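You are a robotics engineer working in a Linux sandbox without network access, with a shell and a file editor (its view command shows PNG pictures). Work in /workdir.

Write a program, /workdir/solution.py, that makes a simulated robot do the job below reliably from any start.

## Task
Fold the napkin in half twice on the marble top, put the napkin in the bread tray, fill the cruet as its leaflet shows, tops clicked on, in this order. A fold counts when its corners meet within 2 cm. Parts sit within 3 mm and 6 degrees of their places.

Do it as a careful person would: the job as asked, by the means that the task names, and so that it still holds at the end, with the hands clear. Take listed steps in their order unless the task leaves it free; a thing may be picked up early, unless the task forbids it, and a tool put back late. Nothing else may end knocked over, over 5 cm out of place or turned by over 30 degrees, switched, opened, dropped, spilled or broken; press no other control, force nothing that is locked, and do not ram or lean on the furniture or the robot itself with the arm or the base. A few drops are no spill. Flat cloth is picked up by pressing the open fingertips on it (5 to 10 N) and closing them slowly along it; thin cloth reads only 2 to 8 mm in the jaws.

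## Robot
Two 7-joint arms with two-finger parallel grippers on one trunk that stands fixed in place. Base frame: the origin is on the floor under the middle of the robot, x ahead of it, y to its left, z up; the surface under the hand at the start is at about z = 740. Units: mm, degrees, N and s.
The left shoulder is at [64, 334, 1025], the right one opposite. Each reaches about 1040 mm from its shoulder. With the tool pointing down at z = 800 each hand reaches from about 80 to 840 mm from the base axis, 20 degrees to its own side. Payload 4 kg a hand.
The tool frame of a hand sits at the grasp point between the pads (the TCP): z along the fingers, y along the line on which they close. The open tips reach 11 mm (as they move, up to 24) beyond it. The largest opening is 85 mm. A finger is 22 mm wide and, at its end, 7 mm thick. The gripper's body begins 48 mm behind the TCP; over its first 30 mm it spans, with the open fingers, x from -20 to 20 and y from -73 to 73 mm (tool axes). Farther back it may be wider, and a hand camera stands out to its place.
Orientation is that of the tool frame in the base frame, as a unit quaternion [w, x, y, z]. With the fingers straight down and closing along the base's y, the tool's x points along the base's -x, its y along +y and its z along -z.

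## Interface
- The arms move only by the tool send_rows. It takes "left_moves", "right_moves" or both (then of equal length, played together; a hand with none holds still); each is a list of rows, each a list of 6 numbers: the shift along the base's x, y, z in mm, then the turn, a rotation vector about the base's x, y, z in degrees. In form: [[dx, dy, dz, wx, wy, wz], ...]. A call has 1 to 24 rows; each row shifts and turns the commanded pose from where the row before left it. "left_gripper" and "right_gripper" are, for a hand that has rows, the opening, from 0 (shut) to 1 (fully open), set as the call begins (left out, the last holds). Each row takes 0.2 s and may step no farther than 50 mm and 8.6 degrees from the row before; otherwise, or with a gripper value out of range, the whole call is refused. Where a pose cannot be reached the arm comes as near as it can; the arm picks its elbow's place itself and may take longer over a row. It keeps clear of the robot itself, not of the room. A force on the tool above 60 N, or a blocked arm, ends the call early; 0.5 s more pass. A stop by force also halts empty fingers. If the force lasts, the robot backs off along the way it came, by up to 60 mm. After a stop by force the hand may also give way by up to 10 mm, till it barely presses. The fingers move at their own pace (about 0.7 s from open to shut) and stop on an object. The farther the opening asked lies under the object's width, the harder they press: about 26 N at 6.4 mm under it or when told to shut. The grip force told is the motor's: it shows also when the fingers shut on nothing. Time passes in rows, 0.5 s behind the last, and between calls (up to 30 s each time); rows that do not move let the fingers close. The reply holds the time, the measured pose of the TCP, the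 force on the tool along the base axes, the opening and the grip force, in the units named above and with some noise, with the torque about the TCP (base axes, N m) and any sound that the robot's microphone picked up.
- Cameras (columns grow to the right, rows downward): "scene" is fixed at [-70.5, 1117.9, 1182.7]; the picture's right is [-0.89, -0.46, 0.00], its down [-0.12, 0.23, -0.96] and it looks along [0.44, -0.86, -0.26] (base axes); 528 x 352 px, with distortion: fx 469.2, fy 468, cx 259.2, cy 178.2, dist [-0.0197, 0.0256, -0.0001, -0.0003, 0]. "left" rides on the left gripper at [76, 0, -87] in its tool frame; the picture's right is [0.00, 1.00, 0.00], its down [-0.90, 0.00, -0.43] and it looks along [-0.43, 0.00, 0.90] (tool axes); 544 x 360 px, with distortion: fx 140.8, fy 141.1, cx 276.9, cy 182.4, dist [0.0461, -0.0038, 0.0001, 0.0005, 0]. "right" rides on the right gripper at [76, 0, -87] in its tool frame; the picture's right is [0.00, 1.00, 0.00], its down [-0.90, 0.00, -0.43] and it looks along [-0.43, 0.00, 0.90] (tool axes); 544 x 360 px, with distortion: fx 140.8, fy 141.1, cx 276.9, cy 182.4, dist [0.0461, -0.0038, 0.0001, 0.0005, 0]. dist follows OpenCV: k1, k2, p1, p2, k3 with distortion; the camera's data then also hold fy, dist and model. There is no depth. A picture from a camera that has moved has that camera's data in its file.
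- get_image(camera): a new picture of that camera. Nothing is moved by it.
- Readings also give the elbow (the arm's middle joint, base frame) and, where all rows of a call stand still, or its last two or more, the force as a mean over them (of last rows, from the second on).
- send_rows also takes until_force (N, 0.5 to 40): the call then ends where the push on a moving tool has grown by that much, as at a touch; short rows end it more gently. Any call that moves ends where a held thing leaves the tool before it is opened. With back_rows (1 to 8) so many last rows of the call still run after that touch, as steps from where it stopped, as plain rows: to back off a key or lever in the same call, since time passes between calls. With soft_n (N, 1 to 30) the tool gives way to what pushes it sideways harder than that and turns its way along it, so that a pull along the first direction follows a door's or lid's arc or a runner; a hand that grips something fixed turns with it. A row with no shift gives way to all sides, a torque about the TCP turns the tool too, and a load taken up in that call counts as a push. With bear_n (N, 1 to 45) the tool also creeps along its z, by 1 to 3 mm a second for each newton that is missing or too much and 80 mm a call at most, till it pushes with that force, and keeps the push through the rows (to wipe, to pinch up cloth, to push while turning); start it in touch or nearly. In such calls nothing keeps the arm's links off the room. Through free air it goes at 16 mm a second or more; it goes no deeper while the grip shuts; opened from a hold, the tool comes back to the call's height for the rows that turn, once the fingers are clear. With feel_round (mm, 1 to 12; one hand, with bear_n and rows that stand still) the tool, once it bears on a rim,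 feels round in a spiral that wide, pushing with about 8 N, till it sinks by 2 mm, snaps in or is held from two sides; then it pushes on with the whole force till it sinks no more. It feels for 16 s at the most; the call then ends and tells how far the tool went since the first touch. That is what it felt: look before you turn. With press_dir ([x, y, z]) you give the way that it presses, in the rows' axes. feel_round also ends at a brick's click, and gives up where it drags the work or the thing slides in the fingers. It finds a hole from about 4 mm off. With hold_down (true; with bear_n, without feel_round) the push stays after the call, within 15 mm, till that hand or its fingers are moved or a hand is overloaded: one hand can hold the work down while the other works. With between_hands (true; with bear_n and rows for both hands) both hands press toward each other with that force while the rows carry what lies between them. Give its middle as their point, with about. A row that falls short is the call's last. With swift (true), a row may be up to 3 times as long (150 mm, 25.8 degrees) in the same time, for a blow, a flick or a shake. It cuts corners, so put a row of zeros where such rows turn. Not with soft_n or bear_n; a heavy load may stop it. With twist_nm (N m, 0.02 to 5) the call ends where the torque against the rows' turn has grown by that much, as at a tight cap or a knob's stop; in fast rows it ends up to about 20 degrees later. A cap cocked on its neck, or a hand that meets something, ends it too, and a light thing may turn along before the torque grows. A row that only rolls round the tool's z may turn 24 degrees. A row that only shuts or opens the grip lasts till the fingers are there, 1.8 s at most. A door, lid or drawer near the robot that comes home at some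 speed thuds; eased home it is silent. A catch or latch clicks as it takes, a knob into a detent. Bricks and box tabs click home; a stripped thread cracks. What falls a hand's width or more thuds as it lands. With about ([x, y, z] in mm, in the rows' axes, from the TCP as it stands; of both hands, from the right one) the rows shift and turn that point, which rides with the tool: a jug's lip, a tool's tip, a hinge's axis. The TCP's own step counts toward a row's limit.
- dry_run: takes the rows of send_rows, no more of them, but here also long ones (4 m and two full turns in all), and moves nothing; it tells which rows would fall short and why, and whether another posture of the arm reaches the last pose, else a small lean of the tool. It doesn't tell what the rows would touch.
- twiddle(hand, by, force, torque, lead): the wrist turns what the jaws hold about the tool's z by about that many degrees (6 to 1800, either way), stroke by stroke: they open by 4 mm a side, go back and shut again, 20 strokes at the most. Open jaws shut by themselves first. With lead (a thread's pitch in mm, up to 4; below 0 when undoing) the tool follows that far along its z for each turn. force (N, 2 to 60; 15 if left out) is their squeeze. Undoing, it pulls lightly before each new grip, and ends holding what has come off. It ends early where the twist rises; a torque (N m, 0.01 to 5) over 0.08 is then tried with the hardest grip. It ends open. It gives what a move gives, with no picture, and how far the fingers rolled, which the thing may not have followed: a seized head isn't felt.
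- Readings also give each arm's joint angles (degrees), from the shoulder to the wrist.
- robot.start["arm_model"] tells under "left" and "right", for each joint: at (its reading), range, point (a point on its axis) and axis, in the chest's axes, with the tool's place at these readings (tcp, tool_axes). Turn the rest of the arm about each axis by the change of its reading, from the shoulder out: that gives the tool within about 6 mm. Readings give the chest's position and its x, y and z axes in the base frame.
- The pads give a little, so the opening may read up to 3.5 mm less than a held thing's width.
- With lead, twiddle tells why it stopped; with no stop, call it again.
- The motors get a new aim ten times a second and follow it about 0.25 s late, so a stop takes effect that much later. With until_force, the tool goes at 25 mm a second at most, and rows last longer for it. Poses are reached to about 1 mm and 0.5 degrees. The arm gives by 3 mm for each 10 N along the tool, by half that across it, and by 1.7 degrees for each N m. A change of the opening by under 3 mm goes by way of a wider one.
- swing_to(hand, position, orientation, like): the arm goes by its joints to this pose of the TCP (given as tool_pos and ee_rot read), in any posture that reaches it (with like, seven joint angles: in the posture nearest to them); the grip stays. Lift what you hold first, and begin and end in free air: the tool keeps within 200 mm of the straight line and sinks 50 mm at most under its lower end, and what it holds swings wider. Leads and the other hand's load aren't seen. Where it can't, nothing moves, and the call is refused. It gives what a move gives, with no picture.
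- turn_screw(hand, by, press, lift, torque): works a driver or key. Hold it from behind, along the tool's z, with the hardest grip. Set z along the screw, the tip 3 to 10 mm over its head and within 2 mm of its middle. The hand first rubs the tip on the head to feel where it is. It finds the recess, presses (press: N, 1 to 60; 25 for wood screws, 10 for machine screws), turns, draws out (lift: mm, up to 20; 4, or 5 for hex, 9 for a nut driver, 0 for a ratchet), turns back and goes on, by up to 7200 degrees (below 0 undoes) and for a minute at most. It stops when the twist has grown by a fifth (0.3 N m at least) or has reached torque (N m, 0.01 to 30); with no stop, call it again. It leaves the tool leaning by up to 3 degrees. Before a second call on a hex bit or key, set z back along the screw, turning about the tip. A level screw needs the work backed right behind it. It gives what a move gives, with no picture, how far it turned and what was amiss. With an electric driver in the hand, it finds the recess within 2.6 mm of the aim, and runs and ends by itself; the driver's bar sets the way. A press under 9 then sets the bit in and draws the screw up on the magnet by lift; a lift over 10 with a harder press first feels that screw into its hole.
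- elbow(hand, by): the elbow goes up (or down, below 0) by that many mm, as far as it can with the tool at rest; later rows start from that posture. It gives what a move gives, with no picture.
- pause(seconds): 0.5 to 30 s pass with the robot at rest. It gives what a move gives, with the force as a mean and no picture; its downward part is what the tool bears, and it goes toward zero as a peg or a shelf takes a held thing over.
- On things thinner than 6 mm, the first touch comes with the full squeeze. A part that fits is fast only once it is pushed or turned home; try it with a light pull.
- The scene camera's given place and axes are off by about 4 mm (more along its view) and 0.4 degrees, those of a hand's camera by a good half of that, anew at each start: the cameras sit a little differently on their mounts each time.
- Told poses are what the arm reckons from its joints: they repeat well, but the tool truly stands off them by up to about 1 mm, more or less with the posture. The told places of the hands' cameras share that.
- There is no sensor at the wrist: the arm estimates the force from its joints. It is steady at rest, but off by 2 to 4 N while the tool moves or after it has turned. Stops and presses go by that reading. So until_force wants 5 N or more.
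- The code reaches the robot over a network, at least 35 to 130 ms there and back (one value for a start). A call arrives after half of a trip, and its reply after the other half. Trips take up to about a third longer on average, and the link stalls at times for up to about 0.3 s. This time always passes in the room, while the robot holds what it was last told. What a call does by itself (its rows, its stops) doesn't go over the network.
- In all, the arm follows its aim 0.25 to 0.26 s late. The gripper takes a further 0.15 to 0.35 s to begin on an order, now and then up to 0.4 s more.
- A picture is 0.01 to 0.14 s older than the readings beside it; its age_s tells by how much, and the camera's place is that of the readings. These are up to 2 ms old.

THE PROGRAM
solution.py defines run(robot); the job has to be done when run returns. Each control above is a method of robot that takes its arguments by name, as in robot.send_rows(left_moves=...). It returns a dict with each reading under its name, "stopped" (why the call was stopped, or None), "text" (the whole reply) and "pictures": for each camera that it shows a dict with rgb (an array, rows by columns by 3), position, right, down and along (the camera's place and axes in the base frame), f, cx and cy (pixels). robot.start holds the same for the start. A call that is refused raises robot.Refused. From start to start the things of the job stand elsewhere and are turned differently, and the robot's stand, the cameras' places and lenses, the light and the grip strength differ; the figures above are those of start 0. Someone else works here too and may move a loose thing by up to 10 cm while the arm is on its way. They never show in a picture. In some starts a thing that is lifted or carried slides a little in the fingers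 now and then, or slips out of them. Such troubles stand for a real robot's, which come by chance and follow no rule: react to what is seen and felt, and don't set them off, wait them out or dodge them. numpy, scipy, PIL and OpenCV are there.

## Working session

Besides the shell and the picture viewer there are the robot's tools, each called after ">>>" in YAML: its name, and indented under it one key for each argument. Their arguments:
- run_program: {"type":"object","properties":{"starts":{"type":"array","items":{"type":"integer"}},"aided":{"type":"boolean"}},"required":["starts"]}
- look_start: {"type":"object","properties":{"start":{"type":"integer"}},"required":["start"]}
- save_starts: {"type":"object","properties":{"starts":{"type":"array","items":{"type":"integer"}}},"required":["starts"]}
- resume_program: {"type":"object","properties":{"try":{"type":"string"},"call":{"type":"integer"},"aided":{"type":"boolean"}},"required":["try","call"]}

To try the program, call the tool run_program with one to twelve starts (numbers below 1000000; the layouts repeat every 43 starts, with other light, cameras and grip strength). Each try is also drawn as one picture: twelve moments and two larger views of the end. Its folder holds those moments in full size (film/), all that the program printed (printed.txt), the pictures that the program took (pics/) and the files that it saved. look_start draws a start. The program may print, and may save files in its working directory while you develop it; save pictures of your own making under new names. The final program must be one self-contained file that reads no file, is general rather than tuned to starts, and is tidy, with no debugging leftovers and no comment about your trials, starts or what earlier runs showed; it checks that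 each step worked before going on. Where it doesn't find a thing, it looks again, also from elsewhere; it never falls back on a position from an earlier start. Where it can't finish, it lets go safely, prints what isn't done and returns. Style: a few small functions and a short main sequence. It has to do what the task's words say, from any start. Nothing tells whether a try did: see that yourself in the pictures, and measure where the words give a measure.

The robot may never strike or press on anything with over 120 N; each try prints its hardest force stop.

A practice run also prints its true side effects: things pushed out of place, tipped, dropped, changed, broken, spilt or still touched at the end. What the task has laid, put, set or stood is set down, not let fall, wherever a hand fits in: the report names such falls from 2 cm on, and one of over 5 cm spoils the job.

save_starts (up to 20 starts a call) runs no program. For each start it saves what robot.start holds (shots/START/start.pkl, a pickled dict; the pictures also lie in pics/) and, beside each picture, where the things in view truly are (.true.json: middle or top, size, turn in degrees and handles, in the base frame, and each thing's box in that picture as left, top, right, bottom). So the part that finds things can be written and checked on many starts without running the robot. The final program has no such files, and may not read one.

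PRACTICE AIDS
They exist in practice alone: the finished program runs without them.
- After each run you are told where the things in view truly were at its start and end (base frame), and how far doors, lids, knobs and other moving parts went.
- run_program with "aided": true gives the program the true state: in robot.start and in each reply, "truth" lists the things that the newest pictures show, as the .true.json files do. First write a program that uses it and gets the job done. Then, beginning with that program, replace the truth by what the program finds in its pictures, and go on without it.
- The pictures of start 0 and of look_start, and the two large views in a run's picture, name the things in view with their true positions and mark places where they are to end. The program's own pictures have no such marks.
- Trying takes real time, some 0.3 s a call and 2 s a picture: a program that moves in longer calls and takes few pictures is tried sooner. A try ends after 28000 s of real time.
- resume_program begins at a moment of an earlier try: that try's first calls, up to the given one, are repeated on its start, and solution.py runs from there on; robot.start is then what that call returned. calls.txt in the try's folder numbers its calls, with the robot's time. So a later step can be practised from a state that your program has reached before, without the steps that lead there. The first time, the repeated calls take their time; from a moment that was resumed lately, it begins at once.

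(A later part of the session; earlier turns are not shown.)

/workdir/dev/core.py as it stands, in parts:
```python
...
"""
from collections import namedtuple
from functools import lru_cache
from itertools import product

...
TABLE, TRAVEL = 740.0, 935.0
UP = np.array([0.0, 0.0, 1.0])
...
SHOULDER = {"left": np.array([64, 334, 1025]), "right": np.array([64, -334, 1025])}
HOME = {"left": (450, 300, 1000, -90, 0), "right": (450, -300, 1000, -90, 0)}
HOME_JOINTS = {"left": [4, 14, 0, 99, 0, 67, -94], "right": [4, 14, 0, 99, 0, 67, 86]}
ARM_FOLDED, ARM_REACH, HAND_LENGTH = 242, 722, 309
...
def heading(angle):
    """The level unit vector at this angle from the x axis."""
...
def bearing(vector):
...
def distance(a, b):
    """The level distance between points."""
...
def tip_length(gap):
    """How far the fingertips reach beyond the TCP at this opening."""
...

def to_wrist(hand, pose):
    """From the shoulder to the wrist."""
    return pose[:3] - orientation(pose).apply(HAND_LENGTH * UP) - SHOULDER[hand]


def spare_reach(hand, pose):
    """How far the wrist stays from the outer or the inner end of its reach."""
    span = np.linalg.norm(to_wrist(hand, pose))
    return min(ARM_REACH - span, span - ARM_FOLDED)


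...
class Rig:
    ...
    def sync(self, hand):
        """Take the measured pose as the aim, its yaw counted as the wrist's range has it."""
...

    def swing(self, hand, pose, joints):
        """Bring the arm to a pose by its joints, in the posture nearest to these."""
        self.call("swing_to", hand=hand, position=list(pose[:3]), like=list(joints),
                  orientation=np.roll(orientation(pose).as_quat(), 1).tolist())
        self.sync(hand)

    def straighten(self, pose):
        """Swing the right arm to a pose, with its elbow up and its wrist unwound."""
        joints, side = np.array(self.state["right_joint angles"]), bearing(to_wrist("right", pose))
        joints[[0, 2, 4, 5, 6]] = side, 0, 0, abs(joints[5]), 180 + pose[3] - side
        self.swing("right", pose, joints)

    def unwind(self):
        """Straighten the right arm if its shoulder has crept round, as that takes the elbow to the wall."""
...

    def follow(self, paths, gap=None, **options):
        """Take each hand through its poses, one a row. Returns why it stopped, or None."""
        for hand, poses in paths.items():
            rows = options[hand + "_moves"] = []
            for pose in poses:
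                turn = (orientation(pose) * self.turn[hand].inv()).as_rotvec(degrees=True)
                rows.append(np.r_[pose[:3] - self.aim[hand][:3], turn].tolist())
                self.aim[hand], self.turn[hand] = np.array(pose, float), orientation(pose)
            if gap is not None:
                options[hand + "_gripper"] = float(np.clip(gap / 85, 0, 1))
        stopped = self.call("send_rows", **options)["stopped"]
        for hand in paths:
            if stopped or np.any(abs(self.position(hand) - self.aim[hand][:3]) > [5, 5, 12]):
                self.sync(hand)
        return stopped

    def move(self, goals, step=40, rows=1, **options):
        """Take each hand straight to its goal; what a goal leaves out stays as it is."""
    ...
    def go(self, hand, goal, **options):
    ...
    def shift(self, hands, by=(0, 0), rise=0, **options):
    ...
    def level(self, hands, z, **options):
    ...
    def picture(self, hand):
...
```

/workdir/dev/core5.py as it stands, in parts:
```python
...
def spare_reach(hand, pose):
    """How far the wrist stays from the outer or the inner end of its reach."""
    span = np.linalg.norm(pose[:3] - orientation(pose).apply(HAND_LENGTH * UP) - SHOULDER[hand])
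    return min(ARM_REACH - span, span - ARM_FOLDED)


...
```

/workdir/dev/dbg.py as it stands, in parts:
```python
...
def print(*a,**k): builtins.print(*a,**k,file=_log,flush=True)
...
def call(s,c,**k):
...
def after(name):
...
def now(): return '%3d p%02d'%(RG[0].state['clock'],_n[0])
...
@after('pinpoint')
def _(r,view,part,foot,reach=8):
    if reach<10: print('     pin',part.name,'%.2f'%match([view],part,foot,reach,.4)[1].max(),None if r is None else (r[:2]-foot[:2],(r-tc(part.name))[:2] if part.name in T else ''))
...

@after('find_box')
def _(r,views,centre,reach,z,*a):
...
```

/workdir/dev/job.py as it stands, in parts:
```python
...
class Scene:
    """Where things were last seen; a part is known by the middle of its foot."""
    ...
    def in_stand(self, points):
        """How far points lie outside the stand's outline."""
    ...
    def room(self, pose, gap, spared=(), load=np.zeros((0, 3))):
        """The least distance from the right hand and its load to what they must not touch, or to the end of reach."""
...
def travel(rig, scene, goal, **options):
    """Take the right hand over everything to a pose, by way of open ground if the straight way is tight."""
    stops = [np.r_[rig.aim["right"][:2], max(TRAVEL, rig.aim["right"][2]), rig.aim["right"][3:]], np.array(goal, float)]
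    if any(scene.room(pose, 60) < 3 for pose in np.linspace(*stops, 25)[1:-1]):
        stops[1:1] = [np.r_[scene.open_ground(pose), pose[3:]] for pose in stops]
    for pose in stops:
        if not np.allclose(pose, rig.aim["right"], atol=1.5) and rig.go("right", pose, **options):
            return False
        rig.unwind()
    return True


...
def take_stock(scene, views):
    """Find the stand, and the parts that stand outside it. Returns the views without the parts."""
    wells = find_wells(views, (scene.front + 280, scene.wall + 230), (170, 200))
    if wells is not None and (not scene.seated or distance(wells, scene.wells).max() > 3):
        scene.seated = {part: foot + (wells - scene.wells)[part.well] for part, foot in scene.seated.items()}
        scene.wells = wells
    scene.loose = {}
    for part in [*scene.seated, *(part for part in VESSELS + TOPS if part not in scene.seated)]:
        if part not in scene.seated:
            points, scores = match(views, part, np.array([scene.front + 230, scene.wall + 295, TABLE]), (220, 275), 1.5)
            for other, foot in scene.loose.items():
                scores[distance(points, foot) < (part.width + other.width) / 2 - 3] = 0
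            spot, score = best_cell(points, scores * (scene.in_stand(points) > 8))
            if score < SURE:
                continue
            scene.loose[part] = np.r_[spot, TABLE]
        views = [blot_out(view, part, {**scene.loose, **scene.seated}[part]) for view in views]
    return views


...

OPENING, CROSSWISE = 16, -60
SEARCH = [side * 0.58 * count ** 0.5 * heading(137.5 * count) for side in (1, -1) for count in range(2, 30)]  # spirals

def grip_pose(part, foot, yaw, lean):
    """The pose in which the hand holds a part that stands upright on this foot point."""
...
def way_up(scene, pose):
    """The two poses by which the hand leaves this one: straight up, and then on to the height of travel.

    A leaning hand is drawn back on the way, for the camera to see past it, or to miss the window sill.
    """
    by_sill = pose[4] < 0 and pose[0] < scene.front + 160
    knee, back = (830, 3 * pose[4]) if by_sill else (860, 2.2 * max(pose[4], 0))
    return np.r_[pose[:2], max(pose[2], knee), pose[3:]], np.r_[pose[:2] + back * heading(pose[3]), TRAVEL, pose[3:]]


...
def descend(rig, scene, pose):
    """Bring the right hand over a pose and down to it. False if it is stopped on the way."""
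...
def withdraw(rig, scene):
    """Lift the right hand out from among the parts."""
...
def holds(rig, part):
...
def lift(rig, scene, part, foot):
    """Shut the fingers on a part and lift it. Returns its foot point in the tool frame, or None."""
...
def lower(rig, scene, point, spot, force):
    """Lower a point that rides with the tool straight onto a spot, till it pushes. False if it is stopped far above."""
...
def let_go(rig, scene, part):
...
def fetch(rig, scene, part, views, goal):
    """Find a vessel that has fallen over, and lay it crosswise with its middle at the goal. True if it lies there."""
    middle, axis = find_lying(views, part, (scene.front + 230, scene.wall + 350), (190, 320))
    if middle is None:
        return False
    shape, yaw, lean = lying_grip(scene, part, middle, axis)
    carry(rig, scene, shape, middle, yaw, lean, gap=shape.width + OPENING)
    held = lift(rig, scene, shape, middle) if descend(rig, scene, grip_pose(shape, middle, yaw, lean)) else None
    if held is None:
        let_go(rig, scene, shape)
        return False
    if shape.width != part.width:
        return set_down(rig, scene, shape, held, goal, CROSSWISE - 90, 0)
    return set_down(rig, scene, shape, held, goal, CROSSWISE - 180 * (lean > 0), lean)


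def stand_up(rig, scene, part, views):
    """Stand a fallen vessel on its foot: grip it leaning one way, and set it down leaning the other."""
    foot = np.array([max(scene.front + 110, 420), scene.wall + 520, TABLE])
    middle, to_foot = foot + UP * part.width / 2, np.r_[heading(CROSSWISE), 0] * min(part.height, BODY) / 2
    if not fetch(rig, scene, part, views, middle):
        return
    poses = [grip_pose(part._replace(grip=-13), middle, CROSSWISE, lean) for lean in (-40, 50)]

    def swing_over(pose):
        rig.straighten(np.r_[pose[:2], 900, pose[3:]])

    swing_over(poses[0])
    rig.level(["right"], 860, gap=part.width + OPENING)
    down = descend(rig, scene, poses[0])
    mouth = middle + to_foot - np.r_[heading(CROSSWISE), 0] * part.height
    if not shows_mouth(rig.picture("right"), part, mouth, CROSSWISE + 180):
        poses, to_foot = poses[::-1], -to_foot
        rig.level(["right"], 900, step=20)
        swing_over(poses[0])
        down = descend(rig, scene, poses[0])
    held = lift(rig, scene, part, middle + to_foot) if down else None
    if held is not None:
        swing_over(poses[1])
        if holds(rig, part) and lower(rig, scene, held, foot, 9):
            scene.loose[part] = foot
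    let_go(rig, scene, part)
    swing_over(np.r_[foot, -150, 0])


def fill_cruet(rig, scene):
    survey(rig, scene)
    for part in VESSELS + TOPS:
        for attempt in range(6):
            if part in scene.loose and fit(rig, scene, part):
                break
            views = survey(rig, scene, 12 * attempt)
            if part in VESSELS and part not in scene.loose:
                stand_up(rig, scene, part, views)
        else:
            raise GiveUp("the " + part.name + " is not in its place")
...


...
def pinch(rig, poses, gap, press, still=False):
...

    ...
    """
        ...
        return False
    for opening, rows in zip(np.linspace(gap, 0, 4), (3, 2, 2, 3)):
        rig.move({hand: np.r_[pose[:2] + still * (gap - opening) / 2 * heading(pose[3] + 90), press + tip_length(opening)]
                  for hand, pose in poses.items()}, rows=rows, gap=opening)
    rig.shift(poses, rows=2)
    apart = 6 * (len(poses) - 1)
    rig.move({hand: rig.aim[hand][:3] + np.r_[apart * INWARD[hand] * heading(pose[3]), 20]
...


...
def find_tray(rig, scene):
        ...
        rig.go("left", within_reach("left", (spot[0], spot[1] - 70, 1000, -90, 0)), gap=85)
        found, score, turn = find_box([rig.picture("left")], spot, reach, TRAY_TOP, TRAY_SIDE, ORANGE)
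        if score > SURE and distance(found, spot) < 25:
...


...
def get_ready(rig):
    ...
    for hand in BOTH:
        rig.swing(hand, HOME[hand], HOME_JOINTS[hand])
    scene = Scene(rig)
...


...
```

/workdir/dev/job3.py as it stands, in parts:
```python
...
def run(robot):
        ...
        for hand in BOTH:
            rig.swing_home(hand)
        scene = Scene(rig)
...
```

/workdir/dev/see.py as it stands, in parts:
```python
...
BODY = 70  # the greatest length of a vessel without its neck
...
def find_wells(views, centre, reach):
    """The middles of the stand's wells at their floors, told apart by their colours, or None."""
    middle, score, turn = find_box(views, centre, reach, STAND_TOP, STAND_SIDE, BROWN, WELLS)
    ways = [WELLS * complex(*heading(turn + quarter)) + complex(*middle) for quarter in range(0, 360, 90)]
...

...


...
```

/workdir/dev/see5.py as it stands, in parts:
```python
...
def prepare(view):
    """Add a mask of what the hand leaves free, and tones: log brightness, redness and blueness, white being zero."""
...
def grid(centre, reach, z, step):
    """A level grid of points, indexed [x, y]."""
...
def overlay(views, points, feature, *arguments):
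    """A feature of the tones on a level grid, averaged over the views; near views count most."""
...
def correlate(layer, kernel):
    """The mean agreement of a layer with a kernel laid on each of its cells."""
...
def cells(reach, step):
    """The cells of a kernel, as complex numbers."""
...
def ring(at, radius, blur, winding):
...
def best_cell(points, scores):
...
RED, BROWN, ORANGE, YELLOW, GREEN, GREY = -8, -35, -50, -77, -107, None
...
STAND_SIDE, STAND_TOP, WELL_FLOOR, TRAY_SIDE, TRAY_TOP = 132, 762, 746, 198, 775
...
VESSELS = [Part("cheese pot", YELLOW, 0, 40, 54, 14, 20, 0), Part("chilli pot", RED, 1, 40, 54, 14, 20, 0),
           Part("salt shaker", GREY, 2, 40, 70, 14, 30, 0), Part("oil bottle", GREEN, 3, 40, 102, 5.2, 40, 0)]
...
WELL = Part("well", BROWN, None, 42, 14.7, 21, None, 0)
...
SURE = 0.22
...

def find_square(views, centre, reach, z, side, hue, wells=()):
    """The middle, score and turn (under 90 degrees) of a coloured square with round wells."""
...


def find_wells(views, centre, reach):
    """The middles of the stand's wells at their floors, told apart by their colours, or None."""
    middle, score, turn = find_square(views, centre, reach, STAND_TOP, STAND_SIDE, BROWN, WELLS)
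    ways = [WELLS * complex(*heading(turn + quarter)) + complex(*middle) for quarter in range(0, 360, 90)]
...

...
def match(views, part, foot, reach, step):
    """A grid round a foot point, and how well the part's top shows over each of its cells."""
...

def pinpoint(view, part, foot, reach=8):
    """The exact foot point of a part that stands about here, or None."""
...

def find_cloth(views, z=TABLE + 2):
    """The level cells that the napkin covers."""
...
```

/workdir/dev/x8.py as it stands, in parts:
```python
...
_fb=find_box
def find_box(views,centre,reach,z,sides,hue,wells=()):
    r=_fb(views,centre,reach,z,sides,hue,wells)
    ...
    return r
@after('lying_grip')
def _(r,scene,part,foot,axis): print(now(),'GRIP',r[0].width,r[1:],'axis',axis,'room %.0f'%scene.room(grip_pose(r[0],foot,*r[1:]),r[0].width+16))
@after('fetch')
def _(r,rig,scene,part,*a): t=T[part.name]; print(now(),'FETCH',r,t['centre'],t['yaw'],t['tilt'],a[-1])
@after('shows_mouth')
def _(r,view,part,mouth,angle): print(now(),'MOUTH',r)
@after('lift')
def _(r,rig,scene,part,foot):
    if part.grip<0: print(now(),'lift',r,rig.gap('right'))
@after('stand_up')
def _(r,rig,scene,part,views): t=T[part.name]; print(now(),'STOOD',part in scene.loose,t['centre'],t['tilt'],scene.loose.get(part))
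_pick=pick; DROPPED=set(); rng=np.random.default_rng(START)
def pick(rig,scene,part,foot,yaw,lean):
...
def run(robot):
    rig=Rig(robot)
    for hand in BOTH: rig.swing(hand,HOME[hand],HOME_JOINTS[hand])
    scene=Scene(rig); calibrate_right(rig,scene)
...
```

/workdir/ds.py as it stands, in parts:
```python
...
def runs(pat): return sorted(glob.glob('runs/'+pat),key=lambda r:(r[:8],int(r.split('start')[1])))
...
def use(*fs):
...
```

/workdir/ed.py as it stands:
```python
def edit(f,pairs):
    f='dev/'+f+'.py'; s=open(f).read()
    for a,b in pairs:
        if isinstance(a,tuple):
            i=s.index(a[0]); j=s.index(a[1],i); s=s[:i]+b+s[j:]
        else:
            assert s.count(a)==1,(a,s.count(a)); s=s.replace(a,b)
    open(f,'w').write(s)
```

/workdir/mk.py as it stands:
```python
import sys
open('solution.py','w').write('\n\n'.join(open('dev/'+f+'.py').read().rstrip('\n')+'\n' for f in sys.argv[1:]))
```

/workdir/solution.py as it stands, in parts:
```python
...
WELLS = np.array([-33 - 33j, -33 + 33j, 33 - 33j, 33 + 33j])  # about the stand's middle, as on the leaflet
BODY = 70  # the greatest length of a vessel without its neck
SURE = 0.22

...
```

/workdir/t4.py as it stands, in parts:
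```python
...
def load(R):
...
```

```bash
cd /workdir && grep -n "def find_square" -A20 dev/see5.py | head -24 && python3 - <<'EOF'
from ed import *
edit('core',[(("    def straighten","    def follow"),'''    def raise_elbow(self):
        """Bring the right elbow back up if it has sagged to a side, where it may meet the wall."""
        if abs(self.state["right_joint angles"][2]) > 25:
            with suppress(self.robot.Refused):
                self.call("elbow", hand="right", by=200)

'''),
("from collections import namedtuple\n","from collections import namedtuple\nfrom contextlib import suppress\n"),
(("def to_wrist","def spare_reach"),""),
("    span = np.linalg.norm(to_wrist(hand, pose))\n","    span = np.linalg.norm(pose[:3] - orientation(pose).apply(HAND_LENGTH * UP) - SHOULDER[hand])\n"),
(("    def swing(","    def raise_elbow"),'''    def swing_home(self, hand):
        self.call("swing_to", hand=hand, position=list(HOME[hand][:3]), like=HOME_JOINTS[hand],
                  orientation=np.roll(orientation(HOME[hand]).as_quat(), 1).tolist())
        self.sync(hand)

''')])
edit('see',[(("def find_box","def find_wells"),'''def oblong(at, length, width):
    """Kernels for the outline and the face of an oblong."""
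    beyond, beside = abs(at.real) - length / 2, abs(at.imag) - width / 2
    out = np.maximum(beyond, beside)
    return np.exp(-(out / 2.5) ** 2) * np.sign(beyond - beside) + 0j, 1.0 * (out < 0)


def find_square(views, centre, reach, z, side, hue, wells=()):
    """The middle, score and turn of a coloured square with round wells."""
    points = grid(centre, np.add(reach, side * 0.7), z, 2)
    lines, colour, found = overlay(views, points, edges, 2), overlay(views, points, likeness, hue), []
    for turn in range(0, 90, 2):
        spin = complex(*heading(turn))
        at = cells(side * 0.75, 2) / spin
        outline, face = oblong(at, side, side)
        for well in wells:
            outline += ring(at - well, WELL.radius, 2.5, 2)
            face *= abs(at - well) > WELL.radius
        scores = np.maximum(correlate(lines, outline * spin ** 2), 0) * correlate(colour, face)
        found.append((*best_cell(points, scores), turn))
    return max(found, key=lambda square: square[1])


'''),
("find_box(views, centre, reach, STAND_TOP","find_square(views, centre, reach, STAND_TOP"),
(("def pinpoint","def find_cloth"),'''def convincing(part):
    """The least score for a part that may well be elsewhere; a small ring is sooner matched by chance."""
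    return SURE * (2 if part.radius < 10 else 1)


def pinpoint(view, part, foot, reach=8, least=SURE):
    """The exact foot point of a part that stands about here, or None."""
    points, scores = match([view], part, foot, reach, 0.4)
    weights = np.maximum(scores - 0.93 * scores.max(), 0)
    return np.r_[np.average(points[..., :2], (0, 1), weights), foot[2]] if scores.max() > least else None


def find_lying(views, part, points, free):
    """The middle of a vessel that lies on free cells with both its sides showing, or None, and its heading."""
    lines, colour, found = free * overlay(views, points, edges, 2), overlay(views, points, likeness, part.hue), []
    for axis in range(0, 180, 4):
        spin = complex(*heading(axis))
        at = cells(50, 2) / spin
        outline, face = oblong(at, min(part.height, BODY), part.width)
        sides = [correlate(lines, outline * spin ** 2 * (side * at.imag > 0)) for side in (1, -1)]
        found.append((*best_cell(points, free * np.minimum(*sides) * correlate(colour, face)), axis))
    spot, score, axis = max(found, key=lambda place: place[1])
    return np.r_[spot, TABLE + part.width / 2] if score > SURE / 2 else None, axis


def shows_mouth(view, part, mouth, angle):
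    """Whether the mouth of a lying vessel shows about here, facing this way."""
    upright = Rotation.from_rotvec(np.r_[heading(angle - 90), 0] * np.pi / 2)
    turned = dict(view, position=upright.apply(view["position"] - mouth), axes=upright.apply(view["axes"]))
    return pinpoint(turned, part, -part.height * UP, least=1.3 * convincing(part)) is not None


''')])
s=open('dev/job.py').read()
s=s.replace('rig.unwind()','rig.raise_elbow()').replace('find_box','find_square')
open('dev/job.py','w').write(s)
edit('job',[("            if score < SURE:\n","            if score < convincing(part):\n"),
("rig.swing(hand, HOME[hand], HOME_JOINTS[hand])","rig.swing_home(hand)"),
("pose[0] < scene.front + 160\n","pose[0] < scene.front + 160 and pose[1] < scene.wall + 400\n"),
("2.2 * max(pose[4], 0))","2.2 * np.clip(pose[4], 0, 28))"),
("OPENING, CROSSWISE = 16, -60\n","OPENING = 16  # beyond a part's width\nCROSSWISE = -60  # the yaw at which the right hand can lean far both ways\n"),
('''    middle, axis = find_lying(views, part, (scene.front + 230, scene.wall + 350), (190, 320))
''','''    points = grid((scene.front + 230, scene.wall + 330), (210, 330), TABLE + part.width / 2, 2)
    middle, axis = find_lying(views, part, points, scene.in_stand(points) > 8)
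'''),
(("def stand_up","def fill_cruet"),'''def lean_over(rig, pose):
    """Bring the right hand high over a pose, in stages, so that its elbow stays up."""
    for stage in np.linspace(rig.aim["right"], np.r_[pose[:2], 900, pose[3:]], 4)[1:]:
        rig.go("right", stage)
        rig.raise_elbow()


def stand_up(rig, scene, part, views):
    """Stand a fallen vessel on its foot: grip it leaning one way, and set it down leaning the other."""
    foot, along = np.array([max(scene.front + 110, 420), scene.wall + 520, TABLE]), np.r_[heading(CROSSWISE), 0]
    middle, to_foot = foot + UP * part.width / 2, along * min(part.height, BODY) / 2
    if not fetch(rig, scene, part, views, middle):
        return
    poses = [grip_pose(part._replace(grip=-13), middle, CROSSWISE, lean) for lean in (-40, 50)]
    lean_over(rig, poses[0])
    rig.level(["right"], 860, gap=part.width + OPENING)
    down = descend(rig, scene, poses[0])
    if not shows_mouth(rig.picture("right"), part, middle + to_foot - along * part.height, CROSSWISE + 180):
        poses, to_foot = poses[::-1], -to_foot
        withdraw(rig, scene)
        lean_over(rig, poses[0])
        down = descend(rig, scene, poses[0])
    held = lift(rig, scene, part, middle + to_foot) if down else None
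    if held is not None:
        lean_over(rig, poses[1])
        if holds(rig, part) and lower(rig, scene, held, foot, 9):
            scene.loose[part] = foot
    let_go(rig, scene, part)
    lean_over(rig, np.r_[foot, CROSSWISE, 0])


'''),
(("    for opening, rows in zip(np.linspace(gap, 0, 4)","    rig.shift(poses, rows=2)"),'''    for opening, rows in zip(np.linspace(gap, 0, 4), (3, 2, 2, 3)):
        along, z = still * (gap - opening) / 2, press + tip_length(opening)
        rig.move({hand: np.r_[pose[:2] + along * heading(pose[3] + 90), z] for hand, pose in poses.items()},
                 rows=rows, gap=opening)
''')])
s=open('dev/dbg.py').read()
s=s.replace("@after('find_box')","@after('find_square')").replace("def _(r,view,part,foot,reach=8):","def _(r,view,part,foot,reach=8,least=0):")
s+='''
@after('lying_grip')
def _(r,scene,part,foot,axis): print(now(),'GRIP',r[0].width,r[1:],'axis',axis,'room %.0f'%scene.room(grip_pose(r[0],foot,*r[1:]),r[0].width+16))
@after('fetch')
def _(r,rig,scene,part,*a): t=T[part.name]; print(now(),'FETCH',r,t['centre'],t['yaw'],t['tilt'],a[-1])
@after('shows_mouth')
def _(r,view,part,mouth,angle): print(now(),'MOUTH',r)
@after('find_lying')
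def _(r,views,part,*a): t=T[part.name]; print(now(),'LYING',part.name,'err',None if r[0] is None else (r[0]-t['centre'])[:2],r[1],t['yaw'],t['tilt'],t['centre'])
@after('stand_up')
def _(r,rig,scene,part,views): t=T[part.name]; print(now(),'STOOD',part in scene.loose,t['centre'],t['tilt'],scene.loose.get(part))
'''
open('dev/dbg.py','w').write(s)
s=open('dev/x8.py').read()
s='''_fl=find_lying
def find_lying(views,part,points,free):
    c=np.array(T['napkin']['own_corners'])[:,:2]; h=cv2.convexHull(((c-points[0,0,:2])/2)[:,::-1].astype('i4'))
    M=np.zeros(points.shape[:2],'u1'); cv2.polylines(M,[h],True,1,16)
    return _fl(views,part,points,free&(M==0) if part.hue is GREY else free)
'''+s[s.index("_pick=pick"):].replace("rig.swing(hand,HOME[hand],HOME_JOINTS[hand])","rig.swing_home(hand)")
open('dev/x8.py','w').write(s)
EOF
cat > t31.py <<'EOF'
from ds import *
from multiprocessing import Pool
use('core','see','job')
cv2.setNumThreads(1)
D=pickle.load(open('v/lying.pkl','rb'))
def work(i):
    n,k,V,T,lying=D[i]; res=[]
    V=[prepare(v) for v in V]
    sc=Scene.__new__(Scene); sc.front=T['marble top']['top'][0]-350; sc.wall=T['marble top']['top'][1]-485; sc.seated={}; sc.wells=None
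    sc.wells=find_wells(V,(sc.front+280,sc.wall+230),(170,200))
    if sc.wells is None: return []
    for p in VESSELS:
        t=T[p.name]
        if t['tilt']<5 and t['foot_top_z'][0]>744 and sc.in_stand(np.array(t['centre']))<0: sc.seated[p]=np.r_[t['centre'][:2],746]
    V=take_stock(sc,V)
    for p in VESSELS:
        t=T[p.name]
        if p.name in lying:
            P=grid((sc.front+230,sc.wall+330),(210,330),760,2); free=sc.in_stand(P)>8
            if p.hue is GREY and n[:3] in('049','051'):
                c=np.array(T['napkin']['own_corners'])[:,:2]; h=cv2.convexHull(((c-P[0,0,:2])/2)[:,::-1].astype('i4'))
                M=np.zeros(P.shape[:2],'u1'); cv2.polylines(M,[h],True,1,16); free&=M==0
            m,axis=find_lying(V,p,P,free)
            e=None if m is None else ((m-t['centre'])[:2]@np.array([heading(t['yaw']+90),heading(t['yaw'])]).T).round()
            res.append('%s %s %s e%s t%d %s'%(p.name[:6],n,k,e,abs((axis-t['yaw'])%180-90),'UPRIGHT?' if p in sc.loose else ''))
        elif t['tilt']<5 and 738<t['foot_top_z'][0]<743 and (p not in sc.loose or distance(sc.loose[p],t['centre'])>6): res.append('MISSED %s %s %s %s'%(p.name,n,k,t['centre']))
    return res
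with Pool(2) as pool: print(*sorted(sum(pool.map(work,range(len(D))),[])),sep='\n')
EOF
time python3 t31.py
```

```text
154:def find_square(views, centre, reach, z, side, hue, wells=()):
155-    """The middle, score and turn (under 90 degrees) of a coloured square with round wells."""
156-    points = grid(centre, np.add(reach, side * 0.7), z, 2)
157-    lines, colour, found = overlay(views, points, edges, 2), overlay(views, points, likeness, hue), []
158-    for turn in range(0, 90, 2):
159-        spin = complex(*heading(turn))
160-        at = cells(side * 0.75, 2) / spin
161-        out = np.maximum(abs(at.real), abs(at.imag)) - side / 2
162-        outline, face = np.exp(-(out / 2.5) ** 2) * np.sign(abs(at.real) - abs(at.imag)) + 0j, out < 0
163-        for well in wells:
164-            outline += ring(at - well, WELL.radius, 2.5, 2)
165-            face &= abs(at - well) > WELL.radius
166-        scores = np.maximum(correlate(lines, outline * spin ** 2), 0) * correlate(colour, 1.0 * face)
167-        found.append((*best_cell(points, scores), turn))
168-    return max(found, key=lambda square: square[1])
169-
170-
171-def find_wells(views, centre, reach):
172-    """The middles of the stand's wells at their floors, told apart by their colours, or None."""
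173-    middle, score, turn = find_square(views, centre, reach, STAND_TOP, STAND_SIDE, BROWN, WELLS)
174-    ways = [WELLS * complex(*heading(turn + quarter)) + complex(*middle) for quarter in range(0, 360, 90)]
cheese 034-19 54 e[ 0. -6.] t8 
cheese 034-19 60 e[-1. -1.] t4 
cheese 049-450 20 e[-0.  1.] t5 
cheese 049-451 20 e[-0. -2.] t1 
cheese 049-452 20 e[0. 0.] t2 
cheese 051-450 91 e[1. 2.] t2 
cheese 051-452 73 e[-3.  1.] t1 
cheese 051-454 73 e[2. 3.] t1 
chilli 048-439 56 e[0. 0.] t3 
chilli 048-439 62 e[2. 1.] t3 
chilli 049-450 60 e[ 0. -3.] t1 
chilli 049-450 66 e[ 1. -1.] t1 
chilli 049-451 32 e[ 5. -1.] t5 
chilli 051-450 79 e[1. 0.] t1 
chilli 051-452 61 e[0. 1.] t1 
chilli 051-454 61 e[3. 0.] t3 
oil bo 051-450 20 e[18. -1.] t2 
oil bo 051-450 27 e[20. -1.] t2 
oil bo 051-450 62 e[-14.  -3.] t0 
oil bo 051-450 70 e[-14.  -3.] t4 
oil bo 051-450 79 e[-22.  -1.] t8 
oil bo 051-450 91 e[-22.  -1.] t8 
oil bo 051-452 20 e[14.  1.] t1 
oil bo 051-453 20 e[-23.  -1.] t5 
oil bo 051-453 27 e[-21.  -1.] t1 
oil bo 051-453 49 e[-28.  -0.] t3 
oil bo 051-454 20 e[-27.   2.] t3 
oil bo 051-454 27 e[-27.   0.] t3 
oil bo 051-454 49 e[-11.  -0.] t4 
oil bo 051-454 61 e[-11.  -0.] t4 
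oil bo 051-454 73 e[-11.  -0.] t4 
salt s 045-76 50 e[-4. -1.] t0 
salt s 045-76 56 e[-2.  1.] t4 
salt s 051-450 50 e[0. 0.] t1 
salt s 051-450 62 e[ 1. -6.] t1 UPRIGHT?
salt s 051-450 70 e[-1. -6.] t3 
salt s 051-450 79 e[13. -1.] t6 
salt s 051-450 91 e[-417. -117.] t18 
salt s 051-452 49 e[-2.  0.] t1 
salt s 051-453 49 e[-0.  1.] t0 
salt s 051-454 49 e[-1. -1.] t0 
real	2m26.242s
user	4m6.898s
sys	0m25.307s
```

```bash
cd /workdir && cat > t32.py <<'EOF'
from ds import *
use('core','see','job')
for R in runs('049_*')+runs('051_*')+runs('052_*'):
    L=open(R+'/log.txt').read().split('\n')
    for i,l in enumerate(L):
        if ' MOUTH ' in l:
            k=int(l.split()[1][1:]); v,T,_,_=pickle.load(open(R+'/p%03d.pkl'%k,'rb')); v=prepare(v)
            part=[p for p in VESSELS if p.name in L[i-1]][0]; t=T[part.name]
            pos,rot=v['tool']; yaw=bearing(rot.as_matrix()[:,1])-90; along=np.r_[heading(yaw),0]
            middle=np.r_[(pos+rot.apply(UP*(tip_length(40)-8)))[:2],760]
            mouth=middle+along*(min(part.height,BODY)/2-part.height)
            up=Rotation.from_rotvec(np.r_[heading(yaw+90),0]*np.pi/2)
            tv=dict(v,position=up.apply(v['position']-mouth),axes=up.apply(v['axes']))
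            print(R[5:],k,part.name,'off %.0f'%((t['centre']-middle)@along),' '.join('%.2f'%match([tv],part,(d-part.height)*UP,8,.4)[1].max() for d in (-12,-8,-4,0,4,8,12)))
EOF
python3 t32.py
```

```text
049_start450 21 cheese pot off 0 0.33 0.43 0.47 0.44 0.42 0.38 0.39
049_start451 21 cheese pot off 0 0.40 0.47 0.44 0.38 0.40 0.38 0.33
049_start451 33 chilli pot off -7 0.27 0.24 0.34 0.59 0.72 0.69 0.50
049_start452 21 cheese pot off -3 0.18 0.19 0.19 0.21 0.22 0.25 0.26
051_start450 28 oil bottle off 21 0.36 0.37 0.37 0.38 0.40 0.45 0.48
051_start450 71 salt shaker off -8 0.03 0.03 0.03 0.02 0.04 0.11 0.20
051_start450 80 chilli pot off 1 0.16 0.15 0.15 0.17 0.19 0.22 0.24
051_start450 92 cheese pot off -0 0.17 0.18 0.18 0.21 0.23 0.25 0.29
051_start452 21 oil bottle off 13 0.31 0.31 0.32 0.33 0.34 0.36 0.39
051_start452 50 salt shaker off -0 0.18 0.18 0.16 0.17 0.20 0.22 0.23
051_start452 62 chilli pot off -3 0.19 0.18 0.20 0.22 0.24 0.26 0.27
051_start452 74 cheese pot off -2 0.21 0.20 0.21 0.23 0.24 0.29 0.31
051_start452 82 cheese pot off -2 0.10 0.13 0.14 0.15 0.14 0.13 0.12
051_start453 50 salt shaker off -0 0.25 0.34 0.59 0.64 0.38 0.32 0.37
051_start454 50 salt shaker off 1 0.23 0.33 0.48 0.48 0.28 0.27 0.28
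051_start454 62 chilli pot off -4 0.15 0.16 0.18 0.19 0.20 0.21 0.20
051_start454 74 cheese pot off -2 0.14 0.16 0.16 0.18 0.19 0.20 0.19
```

```bash
cd /workdir && sed -e "s/^cv2.setNumThreads(1)/cv2.setNumThreads(1); import sys; BODY=int(sys.argv[1])/" -e "s/^D=pickle.load(open('v\/lying.pkl','rb'))/D=[d for d in pickle.load(open('v\/lying.pkl','rb')) if 'oil bottle' in d[4] or 'salt shaker' in d[4]]/" t31.py > t33.py && python3 t33.py 62 | grep -E "^oil|^salt" | awk '{printf "%s; ", $0} END {print ""}'
```

```text
oil bo 051-450 20 e[20. -1.] t2 ; oil bo 051-450 27 e[22.  0.] t2 ; oil bo 051-450 62 e[-17.   9.] t4 ; oil bo 051-450 70 e[-18.  -3.] t4 ; oil bo 051-450 79 e[-22.  -1.] t8 ; oil bo 051-450 91 e[-20.   0.] t8 ; oil bo 051-452 20 e[21.  0.] t1 ; oil bo 051-453 20 e[-23.  -1.] t1 ; oil bo 051-453 27 e[-23.  -1.] t1 ; oil bo 051-453 49 e[-22.  -2.] t1 ; oil bo 051-454 20 e[-23.   2.] t1 ; oil bo 051-454 27 e[-25.   2.] t3 ; oil bo 051-454 49 e[-23.   0.] t4 ; oil bo 051-454 61 e[-25.   0.] t0 ; oil bo 051-454 73 e[-23.   0.] t4 ; salt s 045-76 50 e[-6. -1.] t0 ; salt s 045-76 56 e[1. 1.] t0 ; salt s 051-450 50 e[-6.  1.] t1 ; salt s 051-450 62 e[ 3. -8.] t1 UPRIGHT?; salt s 051-450 70 e[  5. -10.] t5 ; salt s 051-450 79 e[11. -1.] t10 ; salt s 051-450 91 e[11. -1.] t10 ; salt s 051-452 49 e[ 2. -0.] t1 ; salt s 051-453 49 e[2. 1.] t4 ; salt s 051-454 49 e[ 5. -1.] t0 ; 
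```

```bash
cd /workdir && python3 - <<'EOF'
from ed import *
edit('see',[("BODY = 70  # the greatest length of a vessel without its neck\n",""),
("def find_lying","def body_length(part):\n    \"\"\"The length of a vessel without its neck.\"\"\"\n    return part.height if part.radius > 10 else 60\n\n\ndef find_lying"),
("min(part.height, BODY)","body_length(part)")])
edit('job',[("min(part.height, BODY)","body_length(part)")])
EOF
sed -i 's/min(part.height,BODY)/body_length(part)/' t32.py
python3 mk.py core see job dbg x8 && python3 -m pyflakes solution.py 2>/dev/null | head; python3 -c "import ast;ast.parse(open('/workdir/solution.py').read())"
```

```text
(no output)
```

>>> run_program:
  starts: [455,456,457,458]
  aided: true

```text
start 455: the program ran to its end; ended at 803 s after 492 calls; force stops 0; side effects: none; picture: runs/052_start455/film.png
truly, at the start (base frame, mm): napkin middle [526.0, 34.0, 741.0], its own corners [[363.0, 159.0, 741.0], [393.0, -123.0, 741.0], [690.0, -99.0, 741.0], [657.0, 197.0, 741.0]], 100% lying open; marble top top [593.0, -15.0, 740.0], turned -90.0 degrees; tray top [432.0, 290.0, 745.0], turned -95.0 degrees; cruet stand middle [563.0, -304.0, 751.0], turned -172.0 degrees; oil bottle middle [312.0, -350.0, 791.0], turned 135.0 degrees; salt shaker middle [441.0, -273.0, 775.0], turned 31.0 degrees; chilli pot middle [447.0, -193.0, 767.0], turned 170.0 degrees; cheese pot middle [438.0, -390.0, 767.0], turned -135.0 degrees; bottle cap middle [288.0, -442.0, 748.0], turned -141.0 degrees; shaker top middle [566.0, -185.0, 749.0], turned 160.0 degrees; chilli pot lid middle [313.0, -104.0, 747.0], turned 7.0 degrees; cheese pot lid middle [361.0, -428.0, 747.0], turned 77.0 degrees; bread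 tray middle [432.0, 290.0, 757.0], turned -95.0 degrees; cruet leaflet middle [826.0, -167.0, 873.0], turned -89.0 degrees
truly, at the end (base frame, mm): napkin middle [526.0, 34.0, 741.0], its own corners [[365.0, 163.0, 741.0], [395.0, -125.0, 741.0], [690.0, -99.0, 741.0], [658.0, 197.0, 741.0]], 100% lying open; marble top top [593.0, -15.0, 740.0], turned -90.0 degrees; tray top [432.0, 290.0, 745.0], turned -95.0 degrees; cruet stand middle [563.0, -304.0, 751.0], turned -172.0 degrees; oil bottle middle [601.0, -333.0, 797.0], turned 42.0 degrees; salt shaker middle [535.0, -341.0, 781.0], turned 87.0 degrees; chilli pot middle [590.0, -268.0, 773.0], turned 124.0 degrees; cheese pot middle [526.0, -275.0, 773.0], turned 158.0 degrees; bottle cap middle [288.0, -442.0, 748.0], turned -141.0 degrees; shaker top middle [566.0, -185.0, 749.0], turned 160.0 degrees; chilli pot lid middle [313.0, -104.0, 747.0], turned 7.0 degrees; cheese pot lid middle [361.0, -428.0, 747.0], turned 77.0 degrees; bread tray middle [432.0, 290.0, 757.0], turned -95.0 degrees; label middle [538.0, 548.0, 816.0], turned -90.0 degrees; cruet leaflet middle [826.0, -167.0, 873.0], turned -89.0 degrees; label feeder middle [591.0, 548.0, 777.0], turned -90.0 degrees
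truly, parts that move: mailer right inner wall turns from 90 (shut) to 0 (open) degrees: 0 at the start, 0 to 0 on the way, 0 at the end; mailer right wall top turns from 90 (shut) to 0 (open) degrees: 0 at the start, 0 to 0 on the way, 0 at the end

start 456: the program ran to its end; ended at 601 s after 382 calls; force stops 0; side effects: cr stopper on the floor; picture: runs/052_start456/film.png
truly, at the start (base frame, mm): napkin middle [446.0, -32.0, 741.0], its own corners [[290.0, 102.0, 741.0], [305.0, -181.0, 741.0], [602.0, -174.0, 741.0], [586.0, 123.0, 741.0]], 100% lying open; marble top top [543.0, -65.0, 740.0], turned -90.0 degrees; tray top [404.0, 278.0, 745.0], turned -98.0 degrees; cruet stand middle [530.0, -350.0, 751.0], turned -90.0 degrees; oil bottle middle [567.0, -207.0, 791.0], turned -88.0 degrees; salt shaker middle [321.0, -391.0, 775.0], turned 171.0 degrees; chilli pot middle [237.0, -435.0, 767.0], turned 101.0 degrees; cheese pot middle [440.0, -465.0, 767.0], turned -99.0 degrees; bottle cap middle [237.0, -336.0, 748.0], turned -44.0 degrees; shaker top middle [409.0, -305.0, 749.0], turned -111.0 degrees; chilli pot lid middle [264.0, -160.0, 747.0], turned 4.0 degrees; cheese pot lid middle [346.0, -487.0, 747.0], turned 122.0 degrees; bread tray middle [404.0, 278.0, 757.0], turned -98.0 degrees
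truly, at the end (base frame, mm): napkin middle [446.0, -32.0, 741.0], its own corners [[290.0, 102.0, 741.0], [306.0, -181.0, 741.0], [602.0, -174.0, 741.0], [586.0, 123.0, 741.0]], 100% lying open; marble top top [543.0, -65.0, 740.0], turned -90.0 degrees; tray top [404.0, 278.0, 745.0], turned -98.0 degrees; cruet stand middle [530.0, -350.0, 751.0], turned -90.0 degrees; oil bottle middle [203.0, -295.0, 760.0], turned 177.0 degrees; salt shaker middle [564.0, -383.0, 781.0], turned -71.0 degrees; chilli pot middle [497.0, -318.0, 773.0], turned 158.0 degrees; cheese pot middle [497.0, -384.0, 773.0], turned -180.0 degrees; shaker top middle [411.0, -301.0, 749.0], turned -110.0 degrees; chilli pot lid middle [264.0, -160.0, 747.0], turned 4.0 degrees; cheese pot lid middle [346.0, -487.0, 747.0], turned 122.0 degrees; bread tray middle [404.0, 278.0, 757.0], turned -98.0 degrees; label middle [488.0, 498.0, 816.0], turned -90.0 degrees; cruet leaflet middle [747.0, -251.0, 873.0], turned -88.0 degrees; label feeder middle [541.0, 498.0, 777.0], turned -90.0 degrees; mailer right inner wall middle [355.0, 574.0, 741.0], turned to 0.0 degrees (shut 90.0, open 0.0)
truly, parts that move: mailer right inner wall turns from 90 (shut) to 0 (open) degrees: 0 at the start, 0 to 0 on the way, 0 at the end

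start 457: the program ran to its end; ended at 641 s after 407 calls; force stops 0; side effects: none; picture: runs/052_start457/film.png
truly, at the start (base frame, mm): napkin middle [565.0, 11.0, 741.0], its own corners [[405.0, 141.0, 741.0], [427.0, -141.0, 741.0], [725.0, -127.0, 741.0], [701.0, 170.0, 741.0]], 99% lying open; marble top top [643.0, -15.0, 740.0], turned -90.0 degrees; tray top [642.0, 347.0, 745.0], turned -103.0 degrees; cruet stand middle [631.0, -239.0, 751.0], turned 175.0 degrees; oil bottle middle [365.0, -381.0, 791.0], turned 36.0 degrees; salt shaker middle [459.0, -200.0, 775.0], turned 14.0 degrees; chilli pot middle [478.0, -328.0, 767.0], turned -37.0 degrees; cheese pot middle [374.0, -452.0, 767.0], turned -42.0 degrees; bottle cap middle [382.0, -171.0, 748.0], turned -49.0 degrees; shaker top middle [372.0, -264.0, 749.0], turned 127.0 degrees; chilli pot lid middle [710.0, -360.0, 747.0], turned -180.0 degrees; cheese pot lid middle [615.0, -431.0, 747.0], turned 50.0 degrees; cruet leaflet middle [855.0, -193.0, 873.0], turned -89.0 degrees; bread tray middle [642.0, 347.0, 757.0], turned -103.0 degrees
truly, at the end (base frame, mm): napkin middle [565.0, 11.0, 741.0], its own corners [[407.0, 144.0, 741.0], [429.0, -144.0, 741.0], [725.0, -127.0, 741.0], [701.0, 170.0, 741.0]], 100% lying open; marble top top [643.0, -15.0, 740.0], turned -90.0 degrees; tray top [642.0, 347.0, 745.0], turned -103.0 degrees; cruet stand middle [632.0, -237.0, 751.0], turned 175.0 degrees; oil bottle middle [529.0, -322.0, 760.0], turned -4.0 degrees; salt shaker middle [597.0, -267.0, 781.0], turned -159.0 degrees; chilli pot middle [474.0, -335.0, 767.0], turned -38.0 degrees; cheese pot middle [603.0, -202.0, 773.0], turned -7.0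 degrees; bottle cap middle [382.0, -171.0, 748.0], turned -49.0 degrees; shaker top middle [372.0, -264.0, 749.0], turned 127.0 degrees; chilli pot lid middle [741.0, -362.0, 747.0], turned -170.0 degrees; cheese pot lid middle [626.0, -445.0, 747.0], turned 38.0 degrees; cruet leaflet middle [855.0, -193.0, 873.0], turned -89.0 degrees; bread tray middle [642.0, 347.0, 757.0], turned -103.0 degrees; label feeder middle [641.0, 548.0, 777.0], turned -90.0 degrees; mailer right inner wall middle [455.0, 624.0, 741.0], turned to 0.0 degrees (shut 90.0, open 0.0)
truly, parts that move: mailer right inner wall turns from 90 (shut) to 0 (open) degrees: 0 at the start, 0 to 0 on the way, 0 at the end

start 458: the program ran to its end; ended at 683 s after 413 calls; force stops 0; side effects: none; picture: runs/052_start458/film.png
truly, at the start (base frame, mm): napkin middle [589.0, -23.0, 741.0], its own corners [[426.0, 102.0, 741.0], [456.0, -180.0, 741.0], [753.0, -156.0, 741.0], [721.0, 140.0, 741.0]], 100% lying open; marble top top [643.0, -65.0, 740.0], turned -90.0 degrees; tray top [461.0, 255.0, 745.0], turned -81.0 degrees; cruet stand middle [679.0, -398.0, 751.0], turned 1.0 degrees; oil bottle middle [540.0, -244.0, 791.0], turned 91.0 degrees; salt shaker middle [484.0, -443.0, 775.0], turned 156.0 degrees; chilli pot middle [364.0, -474.0, 767.0], turned 27.0 degrees; cheese pot middle [488.0, -365.0, 767.0], turned 6.0 degrees; bottle cap middle [569.0, -332.0, 748.0], turned 37.0 degrees; shaker top middle [412.0, -218.0, 749.0], turned -95.0 degrees; chilli pot lid middle [689.0, -284.0, 747.0], turned -52.0 degrees; cheese pot lid middle [382.0, -389.0, 747.0], turned 179.0 degrees; bread tray middle [461.0, 255.0, 757.0], turned -81.0 degrees
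truly, at the end (base frame, mm): napkin middle [589.0, -23.0, 741.0], its own corners [[426.0, 104.0, 741.0], [457.0, -181.0, 741.0], [753.0, -156.0, 741.0], [721.0, 140.0, 741.0]], 100% lying open; marble top top [643.0, -65.0, 740.0], turned -90.0 degrees; tray top [461.0, 255.0, 745.0], turned -81.0 degrees; cruet stand middle [679.0, -398.0, 751.0], turned 1.0 degrees; oil bottle middle [646.0, -367.0, 797.0], turned 150.0 degrees; salt shaker middle [713.0, -365.0, 781.0], turned 39.0 degrees; chilli pot middle [648.0, -431.0, 773.0], turned 67.0 degrees; cheese pot middle [714.0, -430.0, 773.0], turned -72.0 degrees; bottle cap middle [562.0, -479.0, 748.0], turned -170.0 degrees; shaker top middle [412.0, -218.0, 749.0], turned -95.0 degrees; chilli pot lid middle [689.0, -284.0, 747.0], turned -52.0 degrees; cheese pot lid middle [382.0, -389.0, 747.0], turned 179.0 degrees; bread tray middle [461.0, 255.0, 757.0], turned -81.0 degrees; cruet leaflet middle [879.0, -250.0, 873.0], turned -90.0 degrees; label middle [588.0, 498.0, 816.0], turned -90.0 degrees; label feeder middle [641.0, 498.0, 777.0], turned -90.0 degrees
truly, parts that move: mailer right inner wall turns from 90 (shut) to 0 (open) degrees: 0 at the start, 0 to 0 on the way, 0 at the end
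```

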